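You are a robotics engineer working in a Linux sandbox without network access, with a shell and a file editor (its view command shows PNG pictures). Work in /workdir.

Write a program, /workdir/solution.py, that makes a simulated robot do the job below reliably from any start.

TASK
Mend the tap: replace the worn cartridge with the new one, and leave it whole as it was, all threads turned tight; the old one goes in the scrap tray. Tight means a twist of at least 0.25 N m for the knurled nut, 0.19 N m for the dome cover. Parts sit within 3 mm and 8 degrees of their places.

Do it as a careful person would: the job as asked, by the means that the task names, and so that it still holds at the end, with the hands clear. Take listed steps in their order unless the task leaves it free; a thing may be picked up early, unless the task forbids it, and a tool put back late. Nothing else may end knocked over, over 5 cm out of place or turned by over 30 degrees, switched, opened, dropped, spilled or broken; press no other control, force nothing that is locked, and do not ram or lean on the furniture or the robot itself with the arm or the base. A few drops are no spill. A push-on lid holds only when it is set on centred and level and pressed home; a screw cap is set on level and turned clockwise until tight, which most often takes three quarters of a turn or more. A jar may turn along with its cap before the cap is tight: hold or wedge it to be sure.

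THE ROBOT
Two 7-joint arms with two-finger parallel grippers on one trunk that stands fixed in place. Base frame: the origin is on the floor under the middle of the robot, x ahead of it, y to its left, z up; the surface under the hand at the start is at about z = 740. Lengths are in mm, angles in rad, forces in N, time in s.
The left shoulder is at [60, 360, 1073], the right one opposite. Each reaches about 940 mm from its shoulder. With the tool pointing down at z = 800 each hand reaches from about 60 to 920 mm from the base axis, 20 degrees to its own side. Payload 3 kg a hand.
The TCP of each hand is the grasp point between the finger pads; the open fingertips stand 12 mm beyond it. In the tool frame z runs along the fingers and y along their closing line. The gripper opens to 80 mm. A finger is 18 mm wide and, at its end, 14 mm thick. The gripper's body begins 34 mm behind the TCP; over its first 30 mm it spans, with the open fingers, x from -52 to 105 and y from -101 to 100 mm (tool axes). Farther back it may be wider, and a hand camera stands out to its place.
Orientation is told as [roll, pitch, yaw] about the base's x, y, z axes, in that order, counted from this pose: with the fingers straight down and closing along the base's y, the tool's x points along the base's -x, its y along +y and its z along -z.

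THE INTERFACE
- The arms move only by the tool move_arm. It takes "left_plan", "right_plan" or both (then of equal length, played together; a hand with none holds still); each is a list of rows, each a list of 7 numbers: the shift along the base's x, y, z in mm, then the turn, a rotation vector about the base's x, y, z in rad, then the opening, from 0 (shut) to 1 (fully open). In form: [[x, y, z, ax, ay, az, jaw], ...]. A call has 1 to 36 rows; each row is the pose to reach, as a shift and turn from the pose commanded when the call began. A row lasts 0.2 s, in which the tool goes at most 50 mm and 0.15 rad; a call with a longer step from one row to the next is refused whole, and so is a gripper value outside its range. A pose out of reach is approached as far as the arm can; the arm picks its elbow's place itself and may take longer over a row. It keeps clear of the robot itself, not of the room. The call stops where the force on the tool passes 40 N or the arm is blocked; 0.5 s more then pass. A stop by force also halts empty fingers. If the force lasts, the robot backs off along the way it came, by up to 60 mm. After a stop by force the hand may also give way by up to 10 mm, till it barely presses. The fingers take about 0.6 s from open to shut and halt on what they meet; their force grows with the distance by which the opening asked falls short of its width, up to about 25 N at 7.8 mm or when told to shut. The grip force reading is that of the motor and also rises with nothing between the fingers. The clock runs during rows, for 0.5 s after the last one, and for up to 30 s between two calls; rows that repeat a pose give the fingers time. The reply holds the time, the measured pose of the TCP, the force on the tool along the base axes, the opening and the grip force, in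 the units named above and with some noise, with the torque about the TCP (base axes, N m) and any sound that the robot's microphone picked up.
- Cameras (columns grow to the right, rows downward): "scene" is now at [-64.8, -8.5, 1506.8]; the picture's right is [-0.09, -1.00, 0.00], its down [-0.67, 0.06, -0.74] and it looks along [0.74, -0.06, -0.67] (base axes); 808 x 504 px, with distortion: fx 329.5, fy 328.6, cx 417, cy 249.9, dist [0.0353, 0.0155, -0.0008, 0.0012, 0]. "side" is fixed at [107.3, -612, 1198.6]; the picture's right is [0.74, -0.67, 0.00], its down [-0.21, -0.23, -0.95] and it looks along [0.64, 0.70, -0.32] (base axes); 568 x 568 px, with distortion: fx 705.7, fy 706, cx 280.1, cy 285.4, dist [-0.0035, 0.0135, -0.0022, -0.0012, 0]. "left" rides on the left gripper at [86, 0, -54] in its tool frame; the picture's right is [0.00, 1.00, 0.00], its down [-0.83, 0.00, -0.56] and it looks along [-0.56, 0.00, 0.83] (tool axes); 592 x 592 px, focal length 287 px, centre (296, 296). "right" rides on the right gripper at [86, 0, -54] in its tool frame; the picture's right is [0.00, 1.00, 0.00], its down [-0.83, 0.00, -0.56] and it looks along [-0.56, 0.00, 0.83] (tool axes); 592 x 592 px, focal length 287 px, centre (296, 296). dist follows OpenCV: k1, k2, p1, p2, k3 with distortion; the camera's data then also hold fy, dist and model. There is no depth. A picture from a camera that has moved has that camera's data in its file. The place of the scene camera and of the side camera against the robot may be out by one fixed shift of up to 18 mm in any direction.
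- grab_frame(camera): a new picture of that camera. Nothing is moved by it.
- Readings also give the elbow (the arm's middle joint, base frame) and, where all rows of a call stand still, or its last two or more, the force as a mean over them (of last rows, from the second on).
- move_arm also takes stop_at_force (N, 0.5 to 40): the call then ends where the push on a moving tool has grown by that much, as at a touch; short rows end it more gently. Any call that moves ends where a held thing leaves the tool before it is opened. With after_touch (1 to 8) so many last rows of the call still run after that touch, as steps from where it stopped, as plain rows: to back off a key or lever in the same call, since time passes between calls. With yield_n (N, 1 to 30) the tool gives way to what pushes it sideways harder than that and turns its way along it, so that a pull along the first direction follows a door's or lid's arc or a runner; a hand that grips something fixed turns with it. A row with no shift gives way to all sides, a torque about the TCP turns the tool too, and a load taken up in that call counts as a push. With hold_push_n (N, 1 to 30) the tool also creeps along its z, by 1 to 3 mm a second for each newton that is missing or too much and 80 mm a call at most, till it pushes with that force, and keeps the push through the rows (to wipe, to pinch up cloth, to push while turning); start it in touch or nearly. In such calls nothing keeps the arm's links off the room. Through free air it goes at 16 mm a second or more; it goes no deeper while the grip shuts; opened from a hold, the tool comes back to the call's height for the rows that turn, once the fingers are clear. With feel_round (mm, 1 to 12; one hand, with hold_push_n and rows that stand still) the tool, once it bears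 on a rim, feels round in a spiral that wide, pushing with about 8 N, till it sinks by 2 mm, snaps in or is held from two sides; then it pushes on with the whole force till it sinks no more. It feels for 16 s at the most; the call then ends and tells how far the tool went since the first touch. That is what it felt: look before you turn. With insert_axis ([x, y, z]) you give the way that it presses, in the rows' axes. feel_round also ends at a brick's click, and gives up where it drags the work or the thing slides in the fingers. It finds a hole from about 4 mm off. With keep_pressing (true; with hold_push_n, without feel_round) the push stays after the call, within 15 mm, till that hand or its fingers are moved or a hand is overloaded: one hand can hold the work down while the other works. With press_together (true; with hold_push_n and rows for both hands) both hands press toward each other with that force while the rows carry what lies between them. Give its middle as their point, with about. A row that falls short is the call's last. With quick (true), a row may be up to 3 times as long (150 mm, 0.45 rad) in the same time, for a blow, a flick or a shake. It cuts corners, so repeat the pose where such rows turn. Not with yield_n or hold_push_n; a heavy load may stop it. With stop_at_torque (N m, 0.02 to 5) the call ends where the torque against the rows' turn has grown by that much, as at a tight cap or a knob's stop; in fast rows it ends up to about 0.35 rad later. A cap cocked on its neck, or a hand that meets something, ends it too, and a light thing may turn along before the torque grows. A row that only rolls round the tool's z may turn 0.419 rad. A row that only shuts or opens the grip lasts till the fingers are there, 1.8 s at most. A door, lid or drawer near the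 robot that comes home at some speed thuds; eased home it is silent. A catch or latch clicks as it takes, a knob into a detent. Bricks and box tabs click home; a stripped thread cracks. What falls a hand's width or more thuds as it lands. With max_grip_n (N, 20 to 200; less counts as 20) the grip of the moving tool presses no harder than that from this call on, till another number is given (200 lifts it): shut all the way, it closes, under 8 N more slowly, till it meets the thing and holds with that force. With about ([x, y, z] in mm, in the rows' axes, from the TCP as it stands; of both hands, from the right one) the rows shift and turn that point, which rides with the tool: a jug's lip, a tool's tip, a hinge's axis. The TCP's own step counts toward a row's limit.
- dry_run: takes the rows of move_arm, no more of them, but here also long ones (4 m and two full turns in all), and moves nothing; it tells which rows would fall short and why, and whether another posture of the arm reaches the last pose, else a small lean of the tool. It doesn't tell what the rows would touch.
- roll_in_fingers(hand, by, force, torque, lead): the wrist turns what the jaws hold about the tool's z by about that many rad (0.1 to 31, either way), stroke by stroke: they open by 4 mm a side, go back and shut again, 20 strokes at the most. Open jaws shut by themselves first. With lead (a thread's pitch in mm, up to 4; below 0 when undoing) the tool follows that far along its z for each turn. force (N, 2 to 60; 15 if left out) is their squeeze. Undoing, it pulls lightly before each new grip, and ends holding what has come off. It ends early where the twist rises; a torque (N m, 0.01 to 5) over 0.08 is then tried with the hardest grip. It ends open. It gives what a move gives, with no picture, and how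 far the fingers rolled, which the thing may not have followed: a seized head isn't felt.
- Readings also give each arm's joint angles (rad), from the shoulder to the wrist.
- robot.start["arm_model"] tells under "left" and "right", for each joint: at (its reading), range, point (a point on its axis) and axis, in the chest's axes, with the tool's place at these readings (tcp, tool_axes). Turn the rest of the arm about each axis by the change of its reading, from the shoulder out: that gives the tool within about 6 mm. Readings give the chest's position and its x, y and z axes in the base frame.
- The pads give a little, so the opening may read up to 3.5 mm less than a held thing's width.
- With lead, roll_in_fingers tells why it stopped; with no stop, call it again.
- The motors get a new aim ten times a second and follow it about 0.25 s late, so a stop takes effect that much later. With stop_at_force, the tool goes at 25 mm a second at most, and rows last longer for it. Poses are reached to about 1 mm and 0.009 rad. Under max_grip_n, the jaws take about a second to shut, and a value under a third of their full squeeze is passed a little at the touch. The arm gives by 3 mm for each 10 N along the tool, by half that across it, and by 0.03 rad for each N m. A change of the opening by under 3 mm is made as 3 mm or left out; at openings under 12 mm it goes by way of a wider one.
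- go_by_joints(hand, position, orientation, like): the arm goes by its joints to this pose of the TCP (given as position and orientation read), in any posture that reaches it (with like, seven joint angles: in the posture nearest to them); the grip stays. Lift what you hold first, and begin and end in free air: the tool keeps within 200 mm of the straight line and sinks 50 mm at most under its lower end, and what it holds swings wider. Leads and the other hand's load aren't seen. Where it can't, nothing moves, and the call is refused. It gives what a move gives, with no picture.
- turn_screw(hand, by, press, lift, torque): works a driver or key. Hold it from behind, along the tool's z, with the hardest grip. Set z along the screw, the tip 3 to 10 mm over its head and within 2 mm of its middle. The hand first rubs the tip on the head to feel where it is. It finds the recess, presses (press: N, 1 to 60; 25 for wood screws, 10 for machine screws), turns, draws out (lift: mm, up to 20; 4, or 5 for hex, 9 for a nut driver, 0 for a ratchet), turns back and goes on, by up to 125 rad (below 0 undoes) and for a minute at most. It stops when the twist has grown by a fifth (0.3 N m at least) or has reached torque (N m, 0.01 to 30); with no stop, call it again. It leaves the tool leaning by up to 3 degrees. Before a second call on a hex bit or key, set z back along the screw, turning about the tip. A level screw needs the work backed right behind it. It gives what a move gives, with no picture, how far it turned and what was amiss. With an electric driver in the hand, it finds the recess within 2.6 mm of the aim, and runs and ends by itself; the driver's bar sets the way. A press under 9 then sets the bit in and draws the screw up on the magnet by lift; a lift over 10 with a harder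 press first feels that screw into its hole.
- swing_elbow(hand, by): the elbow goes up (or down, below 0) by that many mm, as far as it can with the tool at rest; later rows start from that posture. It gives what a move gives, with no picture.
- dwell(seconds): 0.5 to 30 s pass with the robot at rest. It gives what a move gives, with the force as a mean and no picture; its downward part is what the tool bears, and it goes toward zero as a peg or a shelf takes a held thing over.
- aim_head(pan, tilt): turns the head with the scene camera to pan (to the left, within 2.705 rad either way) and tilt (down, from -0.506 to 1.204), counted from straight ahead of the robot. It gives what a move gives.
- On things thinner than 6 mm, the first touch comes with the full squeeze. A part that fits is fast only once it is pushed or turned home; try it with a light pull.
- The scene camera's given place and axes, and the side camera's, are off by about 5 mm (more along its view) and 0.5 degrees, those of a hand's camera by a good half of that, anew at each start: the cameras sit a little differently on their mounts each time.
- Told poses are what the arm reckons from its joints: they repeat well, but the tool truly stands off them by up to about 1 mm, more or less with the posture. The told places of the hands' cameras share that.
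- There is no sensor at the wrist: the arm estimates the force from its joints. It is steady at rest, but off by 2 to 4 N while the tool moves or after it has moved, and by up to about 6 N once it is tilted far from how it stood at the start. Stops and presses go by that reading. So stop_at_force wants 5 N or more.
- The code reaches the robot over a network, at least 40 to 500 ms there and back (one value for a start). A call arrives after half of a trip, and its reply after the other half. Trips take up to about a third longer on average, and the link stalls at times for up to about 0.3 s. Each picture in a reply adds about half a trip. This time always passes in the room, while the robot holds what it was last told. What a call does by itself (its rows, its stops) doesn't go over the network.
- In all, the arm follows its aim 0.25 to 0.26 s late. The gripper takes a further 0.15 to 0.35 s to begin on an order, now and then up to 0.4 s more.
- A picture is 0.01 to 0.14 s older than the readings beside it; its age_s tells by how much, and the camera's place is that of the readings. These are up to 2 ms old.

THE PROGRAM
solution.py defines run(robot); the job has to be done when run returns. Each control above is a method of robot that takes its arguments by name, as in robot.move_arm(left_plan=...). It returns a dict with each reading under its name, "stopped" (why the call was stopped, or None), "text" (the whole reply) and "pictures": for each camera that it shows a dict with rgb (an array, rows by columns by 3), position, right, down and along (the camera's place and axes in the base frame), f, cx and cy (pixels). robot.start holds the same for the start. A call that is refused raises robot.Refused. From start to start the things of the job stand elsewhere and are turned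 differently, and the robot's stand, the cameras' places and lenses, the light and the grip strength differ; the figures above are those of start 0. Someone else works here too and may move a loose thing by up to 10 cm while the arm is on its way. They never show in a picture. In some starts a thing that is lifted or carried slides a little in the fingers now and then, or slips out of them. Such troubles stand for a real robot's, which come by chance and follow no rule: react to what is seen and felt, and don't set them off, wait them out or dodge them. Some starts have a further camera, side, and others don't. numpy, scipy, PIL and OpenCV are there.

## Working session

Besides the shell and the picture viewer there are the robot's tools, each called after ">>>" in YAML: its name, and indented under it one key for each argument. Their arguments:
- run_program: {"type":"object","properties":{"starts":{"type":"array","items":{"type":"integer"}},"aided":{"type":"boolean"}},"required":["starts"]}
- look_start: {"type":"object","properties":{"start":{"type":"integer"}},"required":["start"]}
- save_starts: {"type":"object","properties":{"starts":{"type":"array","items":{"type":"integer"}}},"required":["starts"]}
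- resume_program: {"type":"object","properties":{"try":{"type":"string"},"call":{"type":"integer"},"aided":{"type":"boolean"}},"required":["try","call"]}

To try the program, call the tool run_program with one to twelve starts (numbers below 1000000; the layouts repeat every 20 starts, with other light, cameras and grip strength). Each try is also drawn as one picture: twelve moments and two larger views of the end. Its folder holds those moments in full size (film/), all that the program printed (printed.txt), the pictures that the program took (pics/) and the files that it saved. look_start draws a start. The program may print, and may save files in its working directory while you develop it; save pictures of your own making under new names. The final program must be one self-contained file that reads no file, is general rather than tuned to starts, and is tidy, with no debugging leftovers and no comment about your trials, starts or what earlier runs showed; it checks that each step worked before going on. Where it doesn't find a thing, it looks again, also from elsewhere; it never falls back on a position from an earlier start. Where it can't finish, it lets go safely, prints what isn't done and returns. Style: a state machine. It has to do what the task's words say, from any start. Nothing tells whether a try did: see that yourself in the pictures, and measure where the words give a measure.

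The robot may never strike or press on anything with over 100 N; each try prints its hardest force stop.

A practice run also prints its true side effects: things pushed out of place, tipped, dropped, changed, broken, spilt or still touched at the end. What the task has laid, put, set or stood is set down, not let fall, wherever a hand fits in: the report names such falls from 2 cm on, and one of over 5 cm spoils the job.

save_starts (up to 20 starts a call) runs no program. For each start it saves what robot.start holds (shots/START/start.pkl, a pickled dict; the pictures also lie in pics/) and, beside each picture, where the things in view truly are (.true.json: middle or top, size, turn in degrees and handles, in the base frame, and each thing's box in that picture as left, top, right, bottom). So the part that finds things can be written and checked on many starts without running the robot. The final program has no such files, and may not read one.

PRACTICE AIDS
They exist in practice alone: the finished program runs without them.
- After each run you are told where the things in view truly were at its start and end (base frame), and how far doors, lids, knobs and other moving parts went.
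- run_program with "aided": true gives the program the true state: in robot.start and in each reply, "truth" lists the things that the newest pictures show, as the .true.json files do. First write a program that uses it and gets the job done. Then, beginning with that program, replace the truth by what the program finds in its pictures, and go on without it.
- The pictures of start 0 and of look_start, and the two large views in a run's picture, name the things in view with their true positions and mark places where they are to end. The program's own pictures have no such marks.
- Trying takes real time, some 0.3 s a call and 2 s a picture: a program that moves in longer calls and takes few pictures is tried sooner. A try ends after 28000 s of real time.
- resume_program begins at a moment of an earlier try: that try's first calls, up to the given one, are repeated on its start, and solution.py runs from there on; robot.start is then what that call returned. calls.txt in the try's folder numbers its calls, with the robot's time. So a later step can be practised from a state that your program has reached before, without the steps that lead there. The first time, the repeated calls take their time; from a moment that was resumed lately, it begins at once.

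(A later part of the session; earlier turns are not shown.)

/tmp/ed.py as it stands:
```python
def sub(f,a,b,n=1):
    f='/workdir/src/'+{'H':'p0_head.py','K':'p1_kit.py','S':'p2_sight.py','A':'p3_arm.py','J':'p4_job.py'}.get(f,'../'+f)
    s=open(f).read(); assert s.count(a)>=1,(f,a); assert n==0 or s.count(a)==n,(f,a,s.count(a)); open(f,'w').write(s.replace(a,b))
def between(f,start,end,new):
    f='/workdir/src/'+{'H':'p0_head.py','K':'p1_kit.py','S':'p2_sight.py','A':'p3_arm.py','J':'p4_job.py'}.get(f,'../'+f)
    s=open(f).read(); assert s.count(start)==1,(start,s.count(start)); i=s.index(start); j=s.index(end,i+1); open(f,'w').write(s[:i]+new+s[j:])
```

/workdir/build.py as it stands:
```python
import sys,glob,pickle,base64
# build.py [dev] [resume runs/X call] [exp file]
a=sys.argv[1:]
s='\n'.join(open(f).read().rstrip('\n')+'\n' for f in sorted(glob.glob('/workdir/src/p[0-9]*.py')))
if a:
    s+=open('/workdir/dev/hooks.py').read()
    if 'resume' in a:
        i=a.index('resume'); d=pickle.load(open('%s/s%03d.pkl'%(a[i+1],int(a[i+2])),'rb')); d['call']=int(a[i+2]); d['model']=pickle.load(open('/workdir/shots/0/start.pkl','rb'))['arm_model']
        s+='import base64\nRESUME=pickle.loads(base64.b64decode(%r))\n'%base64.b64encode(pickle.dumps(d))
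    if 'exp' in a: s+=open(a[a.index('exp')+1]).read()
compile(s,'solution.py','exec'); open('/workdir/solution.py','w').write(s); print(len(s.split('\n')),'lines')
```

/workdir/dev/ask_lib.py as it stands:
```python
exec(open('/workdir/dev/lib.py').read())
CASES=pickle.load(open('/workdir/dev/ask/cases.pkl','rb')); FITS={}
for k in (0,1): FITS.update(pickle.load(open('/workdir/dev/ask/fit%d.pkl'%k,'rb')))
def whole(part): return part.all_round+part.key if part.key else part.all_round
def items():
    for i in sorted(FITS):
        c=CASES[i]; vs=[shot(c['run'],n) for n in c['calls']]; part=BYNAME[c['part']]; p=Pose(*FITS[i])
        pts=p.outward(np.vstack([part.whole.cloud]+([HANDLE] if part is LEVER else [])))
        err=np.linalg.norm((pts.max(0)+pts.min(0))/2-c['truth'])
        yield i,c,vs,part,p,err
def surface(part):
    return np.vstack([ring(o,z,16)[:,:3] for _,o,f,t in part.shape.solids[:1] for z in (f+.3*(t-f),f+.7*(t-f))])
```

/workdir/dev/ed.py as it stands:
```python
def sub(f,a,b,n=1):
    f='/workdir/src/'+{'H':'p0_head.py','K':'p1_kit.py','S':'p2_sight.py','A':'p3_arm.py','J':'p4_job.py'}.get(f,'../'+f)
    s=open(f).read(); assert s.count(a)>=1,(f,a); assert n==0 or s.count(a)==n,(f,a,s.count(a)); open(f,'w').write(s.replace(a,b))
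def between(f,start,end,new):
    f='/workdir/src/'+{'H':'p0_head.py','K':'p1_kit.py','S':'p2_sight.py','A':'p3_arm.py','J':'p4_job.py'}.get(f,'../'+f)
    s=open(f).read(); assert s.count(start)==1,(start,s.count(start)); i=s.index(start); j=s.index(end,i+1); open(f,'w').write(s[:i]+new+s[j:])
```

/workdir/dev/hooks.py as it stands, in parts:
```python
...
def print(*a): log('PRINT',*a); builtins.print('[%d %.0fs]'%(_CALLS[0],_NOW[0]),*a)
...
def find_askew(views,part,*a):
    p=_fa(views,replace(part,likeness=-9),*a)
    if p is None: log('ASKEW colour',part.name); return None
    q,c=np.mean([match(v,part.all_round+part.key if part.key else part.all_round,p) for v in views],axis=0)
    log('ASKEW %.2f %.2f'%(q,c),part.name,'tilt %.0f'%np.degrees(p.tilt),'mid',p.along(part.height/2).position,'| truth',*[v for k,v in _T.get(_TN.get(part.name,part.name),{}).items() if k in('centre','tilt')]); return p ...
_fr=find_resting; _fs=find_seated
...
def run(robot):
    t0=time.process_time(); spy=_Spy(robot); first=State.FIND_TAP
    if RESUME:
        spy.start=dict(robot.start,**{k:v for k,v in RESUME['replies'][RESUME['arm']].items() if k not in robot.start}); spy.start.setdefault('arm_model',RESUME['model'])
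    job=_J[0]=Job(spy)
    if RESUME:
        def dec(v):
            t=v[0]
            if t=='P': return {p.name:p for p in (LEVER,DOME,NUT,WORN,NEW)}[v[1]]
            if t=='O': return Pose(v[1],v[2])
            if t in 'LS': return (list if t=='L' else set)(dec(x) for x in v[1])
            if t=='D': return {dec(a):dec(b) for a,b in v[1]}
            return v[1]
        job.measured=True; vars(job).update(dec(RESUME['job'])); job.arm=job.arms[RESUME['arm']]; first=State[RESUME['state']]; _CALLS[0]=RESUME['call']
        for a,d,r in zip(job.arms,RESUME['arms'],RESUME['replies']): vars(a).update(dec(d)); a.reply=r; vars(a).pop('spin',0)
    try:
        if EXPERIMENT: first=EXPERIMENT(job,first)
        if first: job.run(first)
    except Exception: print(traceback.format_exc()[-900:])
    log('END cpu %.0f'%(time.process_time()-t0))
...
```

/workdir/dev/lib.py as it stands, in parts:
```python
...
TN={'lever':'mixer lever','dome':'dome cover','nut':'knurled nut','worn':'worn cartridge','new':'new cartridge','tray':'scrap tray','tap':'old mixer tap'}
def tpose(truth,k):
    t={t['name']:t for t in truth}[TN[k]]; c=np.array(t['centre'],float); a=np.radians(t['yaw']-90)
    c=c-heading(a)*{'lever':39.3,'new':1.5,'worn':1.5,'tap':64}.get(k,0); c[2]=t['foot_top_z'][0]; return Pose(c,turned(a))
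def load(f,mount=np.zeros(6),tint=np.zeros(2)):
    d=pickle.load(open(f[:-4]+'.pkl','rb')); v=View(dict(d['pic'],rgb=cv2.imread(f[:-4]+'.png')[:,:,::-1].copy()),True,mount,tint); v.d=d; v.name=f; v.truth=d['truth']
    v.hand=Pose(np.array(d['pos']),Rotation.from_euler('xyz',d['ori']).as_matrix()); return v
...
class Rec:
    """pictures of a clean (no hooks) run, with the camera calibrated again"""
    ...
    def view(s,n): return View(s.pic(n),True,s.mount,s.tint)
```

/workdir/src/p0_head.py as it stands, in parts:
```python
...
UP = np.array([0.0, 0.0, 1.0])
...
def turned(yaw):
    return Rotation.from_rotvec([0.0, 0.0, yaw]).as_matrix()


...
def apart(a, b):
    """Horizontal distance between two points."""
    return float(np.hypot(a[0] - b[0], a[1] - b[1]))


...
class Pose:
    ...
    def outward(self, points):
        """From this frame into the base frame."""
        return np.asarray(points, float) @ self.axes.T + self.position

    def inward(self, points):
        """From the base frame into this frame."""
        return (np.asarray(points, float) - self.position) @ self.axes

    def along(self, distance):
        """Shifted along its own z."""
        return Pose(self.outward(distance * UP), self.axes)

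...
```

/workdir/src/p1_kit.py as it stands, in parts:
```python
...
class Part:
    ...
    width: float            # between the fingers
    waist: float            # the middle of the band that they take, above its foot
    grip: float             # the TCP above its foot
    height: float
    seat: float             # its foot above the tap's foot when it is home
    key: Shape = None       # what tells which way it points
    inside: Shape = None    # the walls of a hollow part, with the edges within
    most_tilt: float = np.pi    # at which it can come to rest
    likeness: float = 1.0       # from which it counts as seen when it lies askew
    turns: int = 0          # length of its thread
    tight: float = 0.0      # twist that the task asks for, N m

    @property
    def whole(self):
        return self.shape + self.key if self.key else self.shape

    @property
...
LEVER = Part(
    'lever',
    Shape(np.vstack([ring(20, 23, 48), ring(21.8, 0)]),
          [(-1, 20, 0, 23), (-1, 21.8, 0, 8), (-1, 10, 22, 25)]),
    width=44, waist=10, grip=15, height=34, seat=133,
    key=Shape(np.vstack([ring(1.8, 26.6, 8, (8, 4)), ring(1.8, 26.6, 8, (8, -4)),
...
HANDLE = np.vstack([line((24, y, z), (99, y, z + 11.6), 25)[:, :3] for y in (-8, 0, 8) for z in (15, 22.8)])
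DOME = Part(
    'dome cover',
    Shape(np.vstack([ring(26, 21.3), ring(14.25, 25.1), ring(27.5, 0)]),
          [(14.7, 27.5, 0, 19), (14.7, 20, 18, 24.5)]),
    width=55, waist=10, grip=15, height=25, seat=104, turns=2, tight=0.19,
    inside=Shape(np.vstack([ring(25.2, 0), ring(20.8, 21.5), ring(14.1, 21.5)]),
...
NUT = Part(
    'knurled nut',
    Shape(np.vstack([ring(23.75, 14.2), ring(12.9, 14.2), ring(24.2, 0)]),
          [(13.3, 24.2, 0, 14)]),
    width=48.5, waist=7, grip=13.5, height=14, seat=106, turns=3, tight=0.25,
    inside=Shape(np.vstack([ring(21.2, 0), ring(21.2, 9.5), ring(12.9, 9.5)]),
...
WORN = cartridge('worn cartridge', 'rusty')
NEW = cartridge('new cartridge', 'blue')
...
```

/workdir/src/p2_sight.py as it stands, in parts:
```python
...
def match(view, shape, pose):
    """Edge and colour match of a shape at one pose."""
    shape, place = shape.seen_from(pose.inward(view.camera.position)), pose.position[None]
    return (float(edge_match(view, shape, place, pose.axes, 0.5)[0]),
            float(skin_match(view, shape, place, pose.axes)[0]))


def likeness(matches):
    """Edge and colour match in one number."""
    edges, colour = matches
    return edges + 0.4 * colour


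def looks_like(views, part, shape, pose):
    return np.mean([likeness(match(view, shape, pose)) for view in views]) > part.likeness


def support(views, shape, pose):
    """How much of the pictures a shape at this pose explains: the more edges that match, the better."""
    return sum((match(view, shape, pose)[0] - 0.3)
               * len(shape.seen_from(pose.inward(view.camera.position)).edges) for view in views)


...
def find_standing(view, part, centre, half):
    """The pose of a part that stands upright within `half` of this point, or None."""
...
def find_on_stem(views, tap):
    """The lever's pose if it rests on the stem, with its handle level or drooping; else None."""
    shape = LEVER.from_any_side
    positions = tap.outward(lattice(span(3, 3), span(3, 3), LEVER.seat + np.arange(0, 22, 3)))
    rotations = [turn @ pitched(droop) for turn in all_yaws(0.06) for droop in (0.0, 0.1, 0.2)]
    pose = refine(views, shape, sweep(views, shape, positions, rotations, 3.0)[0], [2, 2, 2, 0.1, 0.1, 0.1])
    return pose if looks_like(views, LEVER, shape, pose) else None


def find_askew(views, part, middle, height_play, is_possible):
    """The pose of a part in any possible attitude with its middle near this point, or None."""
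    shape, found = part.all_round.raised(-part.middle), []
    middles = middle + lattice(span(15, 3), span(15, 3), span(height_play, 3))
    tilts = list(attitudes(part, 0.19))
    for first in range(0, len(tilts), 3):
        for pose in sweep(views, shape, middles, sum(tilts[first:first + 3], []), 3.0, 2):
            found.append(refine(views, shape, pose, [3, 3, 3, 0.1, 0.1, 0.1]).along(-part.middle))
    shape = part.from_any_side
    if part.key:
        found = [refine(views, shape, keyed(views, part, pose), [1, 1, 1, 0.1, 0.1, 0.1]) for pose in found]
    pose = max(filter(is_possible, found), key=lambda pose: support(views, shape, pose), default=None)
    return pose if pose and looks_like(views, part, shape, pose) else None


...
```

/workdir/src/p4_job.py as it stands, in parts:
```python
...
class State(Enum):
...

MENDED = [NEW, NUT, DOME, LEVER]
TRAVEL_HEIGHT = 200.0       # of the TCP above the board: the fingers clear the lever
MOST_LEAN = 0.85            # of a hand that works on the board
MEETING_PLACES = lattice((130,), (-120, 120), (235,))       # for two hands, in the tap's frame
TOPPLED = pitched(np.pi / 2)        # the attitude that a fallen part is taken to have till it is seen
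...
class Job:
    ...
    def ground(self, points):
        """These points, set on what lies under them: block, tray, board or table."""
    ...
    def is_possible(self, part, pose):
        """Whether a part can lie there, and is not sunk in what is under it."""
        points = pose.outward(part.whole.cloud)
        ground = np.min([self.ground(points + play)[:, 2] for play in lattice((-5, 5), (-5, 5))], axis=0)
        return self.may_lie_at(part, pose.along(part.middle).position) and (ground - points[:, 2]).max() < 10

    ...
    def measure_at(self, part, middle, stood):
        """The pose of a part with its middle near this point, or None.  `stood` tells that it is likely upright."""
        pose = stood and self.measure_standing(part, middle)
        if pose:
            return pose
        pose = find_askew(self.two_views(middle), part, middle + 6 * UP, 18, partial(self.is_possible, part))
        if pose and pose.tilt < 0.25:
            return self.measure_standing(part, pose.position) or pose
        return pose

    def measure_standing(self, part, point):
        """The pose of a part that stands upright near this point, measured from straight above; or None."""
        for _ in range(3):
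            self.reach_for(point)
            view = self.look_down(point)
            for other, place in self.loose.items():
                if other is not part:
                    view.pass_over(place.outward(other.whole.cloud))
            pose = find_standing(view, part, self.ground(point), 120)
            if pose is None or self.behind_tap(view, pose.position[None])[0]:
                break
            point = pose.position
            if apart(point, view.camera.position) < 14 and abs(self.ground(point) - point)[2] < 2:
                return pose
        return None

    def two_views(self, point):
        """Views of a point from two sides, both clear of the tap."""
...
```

```bash
cd /workdir; cat > /tmp/e.py <<'E'
exec(open('/tmp/ed.py').read())
between('S','def looks_like(views','def support','''def resemblance(views, part, pose):
    return np.mean([likeness(match(view, part.from_any_side, pose)) for view in views])


''')
sub('S','return pose if looks_like(views, LEVER, shape, pose) else None','return pose if resemblance(views, LEVER, pose) > 1.0 else None')
sub('S','return pose if pose and looks_like(views, part, shape, pose) else None','return pose if pose and resemblance(views, part, pose) > part.likeness else None')
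sub('K','likeness: float = 1.0       # from','likeness: float = 0.94      # from')
between('J','        pose = find_askew(self.two_views(middle)','    def measure_standing','''        views = self.two_views(middle)
        pose = find_askew(views, part, middle + 6 * UP, 18, partial(self.is_possible, part))
        if pose is None or self.is_mistaken(views, part, pose):
            return None
        return (pose.tilt < 0.25 and self.measure_standing(part, pose.position)) or pose

    def is_mistaken(self, views, part, pose):
        """Whether what was taken for a part looks more like another one, which has then been moved there."""
        middle = pose.along(part.middle).position
        for other in self.loose:
            if other is not part and part.turns + (part is LEVER) and other.turns + (other is LEVER):
                rival = find_askew(views, other, middle, 9,
                                   lambda rival: np.linalg.norm(rival.along(other.middle).position - middle) < 15)
                if rival and resemblance(views, other, rival) > resemblance(views, part, pose):
                    self.loose[other] = rival
                    return True
        return False

''')
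sub('J','''        for other in self.loose:
            if other is not part and part.turns + (part is LEVER) and other.turns + (other is LEVER):
''','''        for other in self.loose:
            if other is not part and {part, other} <= LOOK_ALIKE:
''')
sub('J','MENDED = [NEW, NUT, DOME, LEVER]\n','MENDED = [NEW, NUT, DOME, LEVER]\nLOOK_ALIKE = {NUT, DOME, LEVER}\n')
E
python /tmp/e.py; cat > /tmp/a.py <<'E'
exec(open('/workdir/dev/ask_lib.py').read())
cv2.setNumThreads(1); k=int(sys.argv[1]); n=0
for i,c,vs,part,p,err in items():
    n+=1
    if n%2!=k or (err<8 and min(match(v,whole(part),p)[0] for v in vs)>.72): continue
    j=Job.__new__(Job); j.tap=vs[0].tap; j.board=j.tap.position[2]; j.tray=None; j.loose={}
    q=find_askew(vs,replace(part,likeness=-9),c['mid']+6*UP,18,partial(j.is_possible,part))
    if q is None: continue
    pts=q.outward(np.vstack([part.whole.cloud]+([HANDLE] if part is LEVER else []))); e=np.linalg.norm((pts.max(0)+pts.min(0))/2-c['truth'])
    print('%s %.2f'%(part.name[:5],resemblance(vs,part,q)),i,c['run'],'err %.0f (was %.0f)'%(e,err),np.round([match(v,whole(part),q)[0] for v in vs],2),'tilt %.0f'%np.degrees(q.tilt),np.round(j.tap.inward(q.along(part.middle).position)),'base %.0f'%apart(*[v.camera.position for v in vs]),flush=True)
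E
export OMP_NUM_THREADS=1 OPENBLAS_NUM_THREADS=1; (timeout 560 python /tmp/a.py 0 & timeout 560 python /tmp/a.py 1; wait) | sort
```

```text
knurl 0.80 262 041_start16 err 61 (was 54) [0.35 0.45] tilt 76 [-2. 28. 86.] base 43
knurl 0.81 321 041_start7 err 92 (was 97) [0.33 0.49] tilt 152 [  1.   0. 105.] base 115
knurl 0.82 314 041_start7 err 16 (was 31) [0.36 0.47] tilt 123 [  44. -127.   20.] base 116
knurl 0.84 261 041_start16 err 122 (was 110) [0.4  0.49] tilt 116 [ 10.   1. 138.] base 111
knurl 1.12 263 041_start16 err 2 (was 2) [0.68 0.75] tilt 166 [-5. 72. 39.] base 42
lever 0.56 334 049_start5 err 863 (was 820) [0.23 0.08] tilt 117 [-132.  -29.   47.] base 48
lever 0.61 357 049_start5 err 798 (was 769) [0.16 0.26] tilt 25 [  52. -124.   41.] base 118
lever 0.62 269 041_start19 err 123 (was 139) [0.33 0.11] tilt 163 [-27.  21.  58.] base 46
lever 0.62 282 041_start19 err 303 (was 279) [0.23 0.2 ] tilt 38 [ -19. -127.   17.] base 119
lever 0.62 331 049_start5 err 799 (was 771) [0.25 0.19] tilt 18 [ -10. -129.   16.] base 117
lever 0.64 330 049_start5 err 769 (was 777) [0.2  0.28] tilt 32 [  32. -130.   15.] base 118
lever 0.64 337 049_start5 err 1091 (was 1061) [0.19 0.3 ] tilt 13 [ -4. 421.   6.] base 116
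lever 0.65 353 049_start5 err 821 (was 792) [0.27 0.22] tilt 12 [ 24. -81.  43.] base 8
lever 0.65 359 049_start5 err 1032 (was 980) [0.28 0.22] tilt 20 [-15. 287.  18.] base 116
lever 0.66 356 049_start5 err 784 (was 752) [0.25 0.27] tilt 28 [  41. -125.   13.] base 117
lever 0.68 340 049_start5 err 859 (was 800) [0.18 0.39] tilt 123 [ 62. -75.  57.] base 117
lever 0.68 347 049_start5 err 794 (was 756) [0.29 0.27] tilt 23 [  51. -129.   35.] base 9
lever 0.69 297 041_start19 err 296 (was 276) [0.19 0.39] tilt 107 [  -9. -122.   20.] base 118
lever 0.70 309 041_start3 err 213 (was 209) [0.33 0.28] tilt 43 [ 30. 130.  21.] base 43
lever 0.70 358 049_start5 err 977 (was 943) [0.34 0.26] tilt 8 [-20. 248.   6.] base 114
lever 0.71 287 041_start19 err 192 (was 191) [0.29 0.34] tilt 155 [-67. 300.   8.] base 116
lever 0.71 296 041_start19 err 150 (was 150) [0.4  0.22] tilt 43 [-27.  18.  62.] base 46
lever 0.72 278 041_start19 err 192 (was 191) [0.33 0.31] tilt 104 [-65. 298.  13.] base 116
lever 0.72 284 041_start19 err 291 (was 269) [0.22 0.43] tilt 94 [ 54. -84.  58.] base 119
lever 0.72 288 041_start19 err 206 (was 155) [0.35 0.29] tilt 22 [-13.   4.  42.] base 27
lever 0.73 281 041_start19 err 125 (was 125) [0.31 0.34] tilt 125 [ 24. 129.  14.] base 117
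lever 0.73 308 041_start3 err 188 (was 232) [0.28 0.37] tilt 123 [-125.  -17.   39.] base 109
lever 0.73 332 049_start5 err 774 (was 727) [0.29 0.37] tilt 103 [ -21. -423.   15.] base 117
lever 0.73 350 049_start5 err 824 (was 772) [0.25 0.41] tilt 74 [  53. -127.   61.] base 117
lever 0.74 270 041_start19 err 129 (was 116) [0.42 0.26] tilt 92 [-42.  84.  57.] base 79
lever 0.74 333 049_start5 err 1024 (was 985) [0.36 0.33] tilt 8 [ 47. 286.   8.] base 115
lever 0.74 341 049_start5 err 950 (was 972) [0.4  0.29] tilt 164 [-18. 248.  11.] base 116
lever 0.74 345 049_start5 err 1027 (was 1026) [0.39 0.3 ] tilt 21 [ 47. 289.  11.] base 114
lever 0.74 352 049_start5 err 1030 (was 1016) [0.34 0.34] tilt 32 [ 48. 287.  19.] base 116
lever 0.74 354 049_start5 err 798 (was 754) [0.21 0.46] tilt 99 [  -9. -124.   24.] base 117
lever 0.75 272 041_start19 err 289 (was 280) [0.47 0.24] tilt 104 [ -21. -121.   27.] base 119
lever 0.75 293 041_start19 err 144 (was 148) [0.35 0.34] tilt 36 [-32. 193.  25.] base 119
lever 0.76 271 041_start19 err 146 (was 120) [0.3  0.42] tilt 134 [-29. 190.  21.] base 117
lever 0.76 283 041_start19 err 289 (was 276) [0.28 0.43] tilt 101 [ -10. -120.   13.] base 119
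lever 0.76 290 041_start19 err 197 (was 191) [0.44 0.28] tilt 91 [ 69. 131.  17.] base 64
lever 0.76 307 041_start3 err 179 (was 175) [0.38 0.35] tilt 100 [ -22. -122.   14.] base 111
lever 0.78 304 041_start3 err 168 (was 202) [0.38 0.39] tilt 83 [ -23. -126.   19.] base 111
lever 0.78 339 049_start5 err 791 (was 782) [0.26 0.51] tilt 103 [ 171. -423.   16.] base 117
lever 0.78 355 049_start5 err 792 (was 710) [0.26 0.5 ] tilt 103 [ 172. -423.   18.] base 117
lever 0.79 305 041_start3 err 260 (was 330) [0.36 0.41] tilt 106 [ 71. 264.  25.] base 111
lever 0.79 348 049_start5 err 792 (was 782) [0.28 0.5 ] tilt 103 [ 171. -423.   18.] base 117
lever 0.81 275 041_start19 err 146 (was 146) [0.51 0.31] tilt 105 [-31.  26.  46.] base 46
lever 0.84 292 041_start19 err 53 (was 39) [0.51 0.37] tilt 105 [-107.  143.    4.] base 26
lever 0.84 306 041_start3 err 11 (was 2) [0.48 0.4 ] tilt 176 [ -1.  -1. 145.] base 112
lever 0.86 277 041_start19 err 284 (was 284) [0.42 0.49] tilt 85 [ -20. -119.   21.] base 119
lever 0.87 302 041_start3 err 9 (was 9) [0.48 0.45] tilt 178 [ -0.  -1. 145.] base 111
lever 0.88 274 041_start19 err 68 (was 66) [0.49 0.46] tilt 83 [-119.  103.   21.] base 27
lever 0.92 338 049_start5 err 812 (was 812) [0.47 0.56] tilt 101 [ 67. -91.  43.] base 17
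lever 0.92 343 049_start5 err 812 (was 812) [0.48 0.57] tilt 101 [ 67. -91.  44.] base 16
lever 1.00 286 041_start19 err 17 (was 75) [0.61 0.59] tilt 95 [-82. 137.  29.] base 17
lever 1.02 268 041_start19 err 16 (was 15) [0.63 0.61] tilt 91 [-81. 132.  28.] base 26
lever 1.06 267 041_start19 err 5 (was 3) [0.69 0.64] tilt 83 [-84. 130.  20.] base 9
lever 1.09 260 041_start14 err 1 (was 1) [0.74 0.63] tilt 9 [  0.  -1. 151.] base 123
lever 1.10 242 041_start10 err 4 (was 4) [0.54 0.86] tilt 51 [ 11.   2. 153.] base 123
lever 1.11 244 041_start12 err 1 (was 1) [0.79 0.63] tilt 1 [ -1.  -0. 147.] base 112
lever 1.11 311 041_start3 err 1 (was 1) [0.73 0.7 ] tilt 8 [  1.  -0. 150.] base 111
lever 1.14 256 041_start13 err 3 (was 3) [0.78 0.7 ] tilt 0 [ 125. -181.   12.] base 119
lever 1.17 324 041_start9 err 5 (was 5) [0.66 0.87] tilt 49 [ 13.   0. 154.] base 120
new c 0.32 251 041_start12 err 123 (was 116) [0.21 0.44] tilt 88 [ 70. -25.  84.] base 113
worn  0.41 249 041_start12 err 36 (was 36) [0.3  0.26] tilt 85 [ 68. 209.  12.] base 113
worn  0.48 325 042_start13 err 23 (was 48) [0.15 0.21] tilt 85 [ 74. 256.  27.] base 133
worn  0.75 246 041_start12 err 235 (was 235) [0.5  0.28] tilt 29 [ -1.  -1. 116.] base 113
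worn  0.75 247 041_start12 err 220 (was 212) [0.31 0.4 ] tilt 23 [-2.  7. 96.] base 113
worn  0.86 259 041_start13 err 6 (was 6) [0.47 0.58] tilt 63 [ 61. 232.  31.] base 110
worn  0.98 258 041_start13 err 8 (was 8) [0.64 0.56] tilt 64 [ 59. 233.  30.] base 123
worn  1.00 326 042_start13 err 8 (was 8) [0.68 0.57] tilt 64 [ 59. 233.  30.] base 122
worn  1.02 327 042_start13 err 6 (was 6) [0.65 0.64] tilt 64 [ 61. 231.  30.] base 110
worn  1.05 250 041_start12 err 1 (was 1) [0.69 0.76] tilt 88 [ 27. 206.  22.] base 113
worn  1.08 319 041_start7 err 2 (was 2) [0.73 0.71] tilt 0 [ 23. 329.  31.] base 115
```

```bash
cd /workdir; python - <<'E'
exec(open('/tmp/ed.py').read())
sub('J','(ground - points[:, 2]).max() < 10','(ground - points[:, 2]).max() < 13')
sub('dev/hooks.py',"q,c=np.mean([match(v,part.all_round+part.key if part.key else part.all_round,p) for v in views],axis=0)","q,c=np.mean([match(v,part.from_any_side,p) for v in views],axis=0)")
E
sed -n 238,250p runs/052_start107/calls.txt | cut -c1-200; sed -n 76,88p runs/052_start110/calls.txt | cut -c1-200; cat dev/x12.py; ls dev/x*.py; python - <<'E'
exec(open('/workdir/dev/lib.py').read())
for r in ('052_start107','052_start110'):
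    r=Rec(r); print(r.tap.position,r.tap.yaw,r.mount.tolist(),r.tint.tolist(),[(k,tpose(r.truth,k).position,tpose(r.truth,k).yaw) for k in ('tray','new') if any(t['name']==TN[k] for t in r.truth)])
E
```

```text
238 431.9 s move_arm
239 432.1 s grab_frame
240 441.6 s dry_run
241 447.0 s move_arm
242 447.2 s grab_frame
243 447.6 s dry_run
244 452.2 s move_arm
245 452.4 s grab_frame
246 461.8 s dry_run
247 462.9 s move_arm
248 463.1 s grab_frame
249 473.2 s dry_run
250 478.7 s move_arm
76 146.0 s dry_run
77 150.6 s move_arm
78 150.9 s grab_frame
79 158.7 s dry_run
80 159.8 s move_arm
81 160.1 s grab_frame
82 167.8 s dry_run
83 169.7 s move_arm
84 170.0 s grab_frame
85 170.4 s dry_run
86 171.4 s move_arm
87 171.6 s grab_frame
88 179.0 s dry_run
# cartridge seated askew on purpose; straightening on or off
def _exp(job,first):
    rng=np.random.default_rng(int(abs(sum(job.robot.start['left_position']))*1000+abs(sum(job.robot.start['right_position']))*7)+1)
    off=rng.choice([-1,1,1])*np.radians(4.2); on=rng.random()<.5
    print('EXP offset %.1f straighten %s'%(np.degrees(off),on))
    fy=Job.fitting_yaw; n=[0]
    def fitting_yaw(s): return fy(s)+(off if s.part is NEW and n[0]<1 else 0)
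    Job.fitting_yaw=fitting_yaw
    sh=Job.sits_home
    def sits_home(s,p):
        n[0]+=p is NEW
        return sh(s,p) or (p is NEW and not on)
    Job.sits_home=sits_home
    if not on: Job.straighten=lambda s:stem_turn(s.look_at_tap(),s.seat_pose(NEW))
    return first
EXPERIMENT=_exp
dev/x1.py
dev/x10.py
dev/x11.py
dev/x12.py
dev/x13.py
dev/x2.py
dev/x3.py
dev/x4.py
dev/x5.py
dev/x6.py
dev/x7.py
dev/x8.py
dev/x9.py
[639.31 194.8  752.17] 3.1405859804444747 [-0.32482309194219156, 2.261855271742161, -1.501568727598127, -0.0006152907206648194, -0.0012089086525879646, -0.0012940560187675153] [0.09171167016029358, 0.10540847107768059] [('tray', array([ 620., -135.,  752.]), -3.141592653589793), ('new', array([502.94,   6.06, 752.  ]), -0.7853981633974484)]
[641.04 244.99 752.25] -3.140969389605206 [0.005371202258303839, -1.6933720793170943, 5.4569648593739, -0.0008645111457852825, -0.0005173810942979181, -0.004295999638307543] [0.11279451847076416, 0.12012071162462234] [('tray', array([620., -85., 752.]), -3.141592653589793), ('new', array([529.11,  84.  , 752.  ]), 2.408554367752175)]
```

```bash
cd /workdir; sed -n 218,240p runs/052_start107/calls.txt | tr '\n' ';'; echo; sed -n 55,80p runs/052_start110/calls.txt | tr '\n' ';'; echo; grep -n grab runs/052_start107/calls.txt | cut -d: -f1 | sed -n 24,32p | tr '\n' ' '; ls runs/052_start107/pics | grep png | grep -v ^000 | sed -n 24,32p | tr '\n' ' '; echo;  grep -n grab runs/052_start110/calls.txt | cut -d: -f1 | sed -n 15,22p | tr '\n' ' '; ls runs/052_start110/pics | grep png | grep -v ^000| sed -n 15,22p | tr '\n' ' '
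```

```text
218 361.0 s grab_frame;219 372.7 s dry_run;220 377.9 s move_arm;221 378.1 s grab_frame;222 378.5 s dry_run;223 383.1 s move_arm;224 383.3 s grab_frame;225 393.4 s dry_run;226 395.1 s move_arm;227 395.3 s grab_frame;228 395.8 s dry_run;229 400.3 s move_arm;230 400.6 s grab_frame;231 410.0 s dry_run;232 411.5 s move_arm;233 411.7 s grab_frame;234 421.2 s dry_run;235 426.7 s move_arm;236 426.9 s grab_frame;237 427.3 s dry_run;238 431.9 s move_arm;239 432.1 s grab_frame;240 441.6 s dry_run;
55 106.7 s move_arm;56 106.9 s dry_run;57 109.0 s move_arm;58 110.1 s move_arm;59 111.3 s move_arm;60 112.4 s move_arm;61 114.0 s move_arm;62 114.2 s grab_frame;63 116.3 s dry_run;64 117.8 s move_arm;65 119.4 s move_arm;66 120.4 s move_arm;67 120.7 s dry_run;68 122.6 s move_arm;69 122.9 s grab_frame;70 123.4 s dry_run;71 127.9 s move_arm;72 128.2 s grab_frame;73 140.7 s dry_run;74 145.2 s move_arm;75 145.5 s grab_frame;76 146.0 s dry_run;77 150.6 s move_arm;78 150.9 s grab_frame;79 158.7 s dry_run;80 159.8 s move_arm;
139 149 152 155 205 212 215 218 221 168_left.png 179_left.png 182_left.png 185_left.png 240_left.png 248_left.png 251_left.png 255_left.png 258_left.png 
45 48 51 62 69 72 75 78 056_left.png 060_left.png 063_left.png 077_left.png 085_left.png 089_left.png 093_left.png 097_left.png 
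```

```bash
cd /workdir; cat > dev/x14.py <<'E'
# go on after the real slips of 107 / 110
def _exp(job,first):
    P=lambda x,y,a=0.:Pose(np.array([x,y,752.2]),turned(a))
    job.measured=True; job.board=752.2; a=job.arm=job.arms[0]; a.calibrated=True; a.easy_posture=np.array([0.11,-0.202,0.106,2.061,0.023,1.283,0.208]); job.arms[1].easy_posture=np.array([0.164,0.154,0.082,1.768,-0.014,1.222,0.251])
    a.opening_asked=14; job.astray=True; job.retakes=2
    if CASE==107:
        job.tap=P(639.3,194.8,3.1406); job.tray=P(620,-135,np.pi); a.mount=np.array([-.325,2.262,-1.50,-.000615,-.00121,-.00129]); a.board_tint=np.array([.0917,.1054])
        job.stack=[WORN]; job.tight=set(); job.part=NUT; job.loose={NEW:P(502.9,6,-.785),LEVER:P(516,412.6,LY),DOME:P(619,434.5)}; at=[590,370,0.]
    else:
        job.tap=P(641,245,-3.141); job.tray=P(620,-85,np.pi); a.mount=np.array([.005,-1.693,5.457,-.000865,-.000517,-.0043]); a.board_tint=np.array([.1128,.1201])
        job.stack=[WORN,NUT,DOME]; job.part=LEVER; job.loose={NEW:P(529.1,84,2.4086)}; at=[625,235,0.]
    job.loose[job.part]=Pose(job.ground(np.array(at))+18*UP,TOPPLED).along(-job.part.middle)
    ch=Job.choose
    def choose(s):
        r=ch(s)
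        return State.WITHDRAW if STOP and not s.astray else r
    Job.choose=choose
    return State.CHOOSE
EXPERIMENT=_exp; CASE=107; STOP=True; LY=-0.3
E
python - <<'E'
exec(open('/workdir/dev/lib.py').read())
r=Rec('052_start107'); print(find_standing(r.view(251),LEVER,np.array([520.,400,752.2]),120).yaw)
E
grep -n "RESUME\['model'\]\|arm_model" dev/hooks.py | cut -c1-220
```

```text
-0.45987609862952994
91:        spy.start=dict(robot.start,**{k:v for k,v in RESUME['replies'][RESUME['arm']].items() if k not in robot.start}); spy.start.setdefault('arm_model',RESUME['model'])
```

```bash
cd /workdir; python - <<'E'
exec(open('/tmp/ed.py').read())
sub('build.py',"    if 'resume' in a:","    s+='import base64\\nMODEL=pickle.loads(base64.b64decode(%r))\\n'%base64.b64encode(pickle.dumps(pickle.load(open('/workdir/shots/0/start.pkl','rb'))['arm_model']))\n    if 'resume' in a:")
sub('dev/hooks.py',"    job=_J[0]=Job(spy)\n","    if 'arm_model' not in spy.start: spy.start=dict(spy.start,arm_model=MODEL)\n    job=_J[0]=Job(spy)\n")
sub('dev/x14.py','LY=-0.3','LY=-0.46')
E
python build.py dev exp dev/x14.py
```

```text
2283 lines
```

>>> resume_program:
  try: "052_start107"
  call: 211
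  aided: true

```text
start 107: the program ran to its end; ended at 454 s after 47 calls; force stops 0; side effects: none; picture: runs/053_start107/film.png
truly, at the start (base frame, mm): new cartridge middle [504.0, 5.0, 788.0], turned 45.0 degrees; dome cover middle [640.0, 195.0, 869.0], turned -90.0 degrees; mixer lever middle [601.0, 195.0, 902.0], turned -90.0 degrees; scrap top [620.0, -135.0, 756.0], turned -90.0 degrees; scrap tray middle [620.0, -135.0, 766.0], turned -90.0 degrees; old mixer tap middle [576.0, 195.0, 810.0], turned -90.0 degrees; grey work shorts middle [849.0, -79.0, 773.0], its own corners (two of the hem, then the upper outer ends) [[803.0, -69.0, 741.0], [812.0, -198.0, 741.0], [916.0, -198.0, 746.0], [942.0, -49.0, 742.0]], the middle of its top edge [869.0, -155.0, 741.0], 18% lying open; tap kit board middle [570.0, 195.0, 746.0], turned -90.0 degrees
truly, at the end (base frame, mm): new cartridge middle [504.0, 5.0, 788.0], turned 45.0 degrees; knurled nut middle [521.0, 515.0, 759.0], turned -6.0 degrees; dome cover middle [620.0, 437.0, 764.0], turned -107.0 degrees; mixer lever middle [552.0, 395.0, 769.0], turned 64.0 degrees; worn cartridge middle [638.0, 195.0, 866.0], turned -90.0 degrees; scrap top [620.0, -135.0, 756.0], turned -90.0 degrees; folded work shorts middle [602.0, -436.0, 764.0], turned -89.0 degrees; folded work shorts middle [584.0, -451.0, 748.0], turned -91.0 degrees
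[47 454s] Not done: the new cartridge is not fast in its place; the knurled nut is not fast in its place; the dome cover is not fast in its place; the lever is not fast in its place; the worn cartridge is not in the scrap tray.
```

```bash
cd /workdir; grep -v "picture\|  move\|   dry" runs/053_start107/log.txt | cut -c1-200; sed -i 's/CASE=107/CASE=110/' dev/x14.py; python build.py dev exp dev/x14.py
```

```text
   0    0.0 STATE CHOOSE knurled nut left
   0    0.0 STATE CHECK_PLACE knurled nut left
   7  352.1 ASKEW 0.42 1.00 knurled nut tilt 95 mid [585.2 378.9 769.9] | truth [598.0, 426.0, 774.0] 44
  10  365.7 LEADS [(72, 594, 424), (44, 554, 391), (36, 644, 278), (34, 591, 334)] | truth [598.0, 426.0, 774.0]
  16  385.1 ASKEW 0.79 1.00 knurled nut tilt 44 mid [596.9 425.7 774.4] | truth [598.0, 426.0, 774.0] 44
  16  385.1 ASKEW 0.39 1.00 lever tilt 144 mid [599.9 422.5 772.5] | truth [552.0, 395.0, 769.0] 0
  16  385.1 ASKEW 0.52 1.00 dome cover tilt 28 mid [601.5 425.7 763.7] | truth [620.0, 437.0, 764.0] 0
  16  385.1 LOCATE knurled nut [601.2 427.9 769.4] yaw -160.8 tilt 43.6 ERR [ 3.2  1.9 21.4] 60.2 truetilt 44
  16  385.1 STATE PICK_UP knurled nut left
  19  405.4 SPOT [519.6 514.9 752.2]
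  20  405.4 STANCE (array([592.5, 423.6, 779.9]), np.float64(-2.5), np.float64(0.46), np.float64(0.14))
  30  424.9 HELD knurled nut False [-1.  -0.3  1. ] tilt 17.0 | [601.1 428.9 782.4] yaw -159.9 tilt 44.0 ERR [ 4.1  1.9 22.4] 60.1 truetilt 44
  30  424.9 STATE PUT_DOWN knurled nut left
  31  424.9 STANCE (array([521.4, 514.7, 767.2]), np.float64(-0.2), np.float64(-0.2), 0.0)
  36  437.0 HELD knurled nut False [-1.5 -0.3  0.1] tilt 16.8 | [518.8 515.7 799.1] yaw -27.8 tilt 5.6 ERR [-2.2 -0.3  3.1] 68.2 truetilt 5
  43  449.6 STATE CHECK_PLACE knurled nut left
  46  451.2 LOCATE knurled nut [520.9 515.3 752.3] yaw 0.0 tilt 0.0 ERR [-0.1  0.3  0.3] 96.0 truetilt 0
  46  451.2 STATE CHOOSE knurled nut left
  46  451.2 STATE WITHDRAW worn cartridge left
  47  454.1 PRINT Not done: the new cartridge is not fast in its place; the knurled nut is not fast in its place; the dome cover is not fast in its place; the lever is not fast in its place; the worn 
  47  454.1 END cpu 44
2283 lines
```

>>> resume_program:
  try: "052_start110"
  call: 68
  aided: true

```text
start 110: the program ran to its end; ended at 2540 s after 944 calls; force stops 0; side effects: none; picture: runs/054_start110/film.png
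truly, at the start (base frame, mm): new cartridge middle [528.0, 85.0, 788.0], turned -132.0 degrees; dome cover middle [640.0, 245.0, 869.0], turned -90.0 degrees; mixer lever middle [601.0, 245.0, 902.0], turned -90.0 degrees; scrap top [620.0, -85.0, 756.0], turned -90.0 degrees; old mixer tap middle [576.0, 245.0, 810.0], turned -90.0 degrees; scrap tray middle [620.0, -85.0, 766.0], turned -90.0 degrees; tap kit board middle [570.0, 245.0, 746.0], turned -90.0 degrees
truly, at the end (base frame, mm): new cartridge middle [528.0, 85.0, 788.0], turned -132.0 degrees; dome cover middle [640.0, 245.0, 869.0], turned -90.0 degrees; mixer lever middle [728.0, 167.0, 769.0], turned -99.0 degrees; worn cartridge middle [639.0, 245.0, 866.0], turned -90.0 degrees; scrap top [620.0, -85.0, 756.0], turned -90.0 degrees; folded work shorts middle [602.0, -386.0, 764.0], turned -89.0 degrees; folded work shorts middle [584.0, -401.0, 748.0], turned -91.0 degrees; old mixer tap middle [576.0, 245.0, 810.0], turned -90.0 degrees
[157 519s] CHECK_PLACE: the lever is not to be found
[314 935s] CHECK_PLACE: the lever is not to be found
[472 1364s] CHECK_PLACE: the lever is not to be found
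[635 1806s] CHECK_PLACE: the lever is not to be found
[794 2265s] CHECK_PLACE: the lever is not to be found
[828 2349s] PICK_UP: the lever is no longer where it was
[841 2369s] DRAG: there is no room for the hand at the lever
[867 2412s] PUT_DOWN: a part has slipped out of the left hand
[881 2434s] DRAG: there is no room for the hand at the lever
[893 2454s] DRAG: there is no room for the hand at the lever
[906 2476s] DRAG: there is no room for the hand at the lever
[919 2498s] DRAG: there is no room for the hand at the lever
[943 2537s] DRAG: there is no room for the hand at the lever
[944 2540s] Not done: the new cartridge is not fast in its place; the knurled nut is not fast in its place; the dome cover is not fast in its place; the lever is not fast in its place; the worn cartridge is not in the scrap tray.
```

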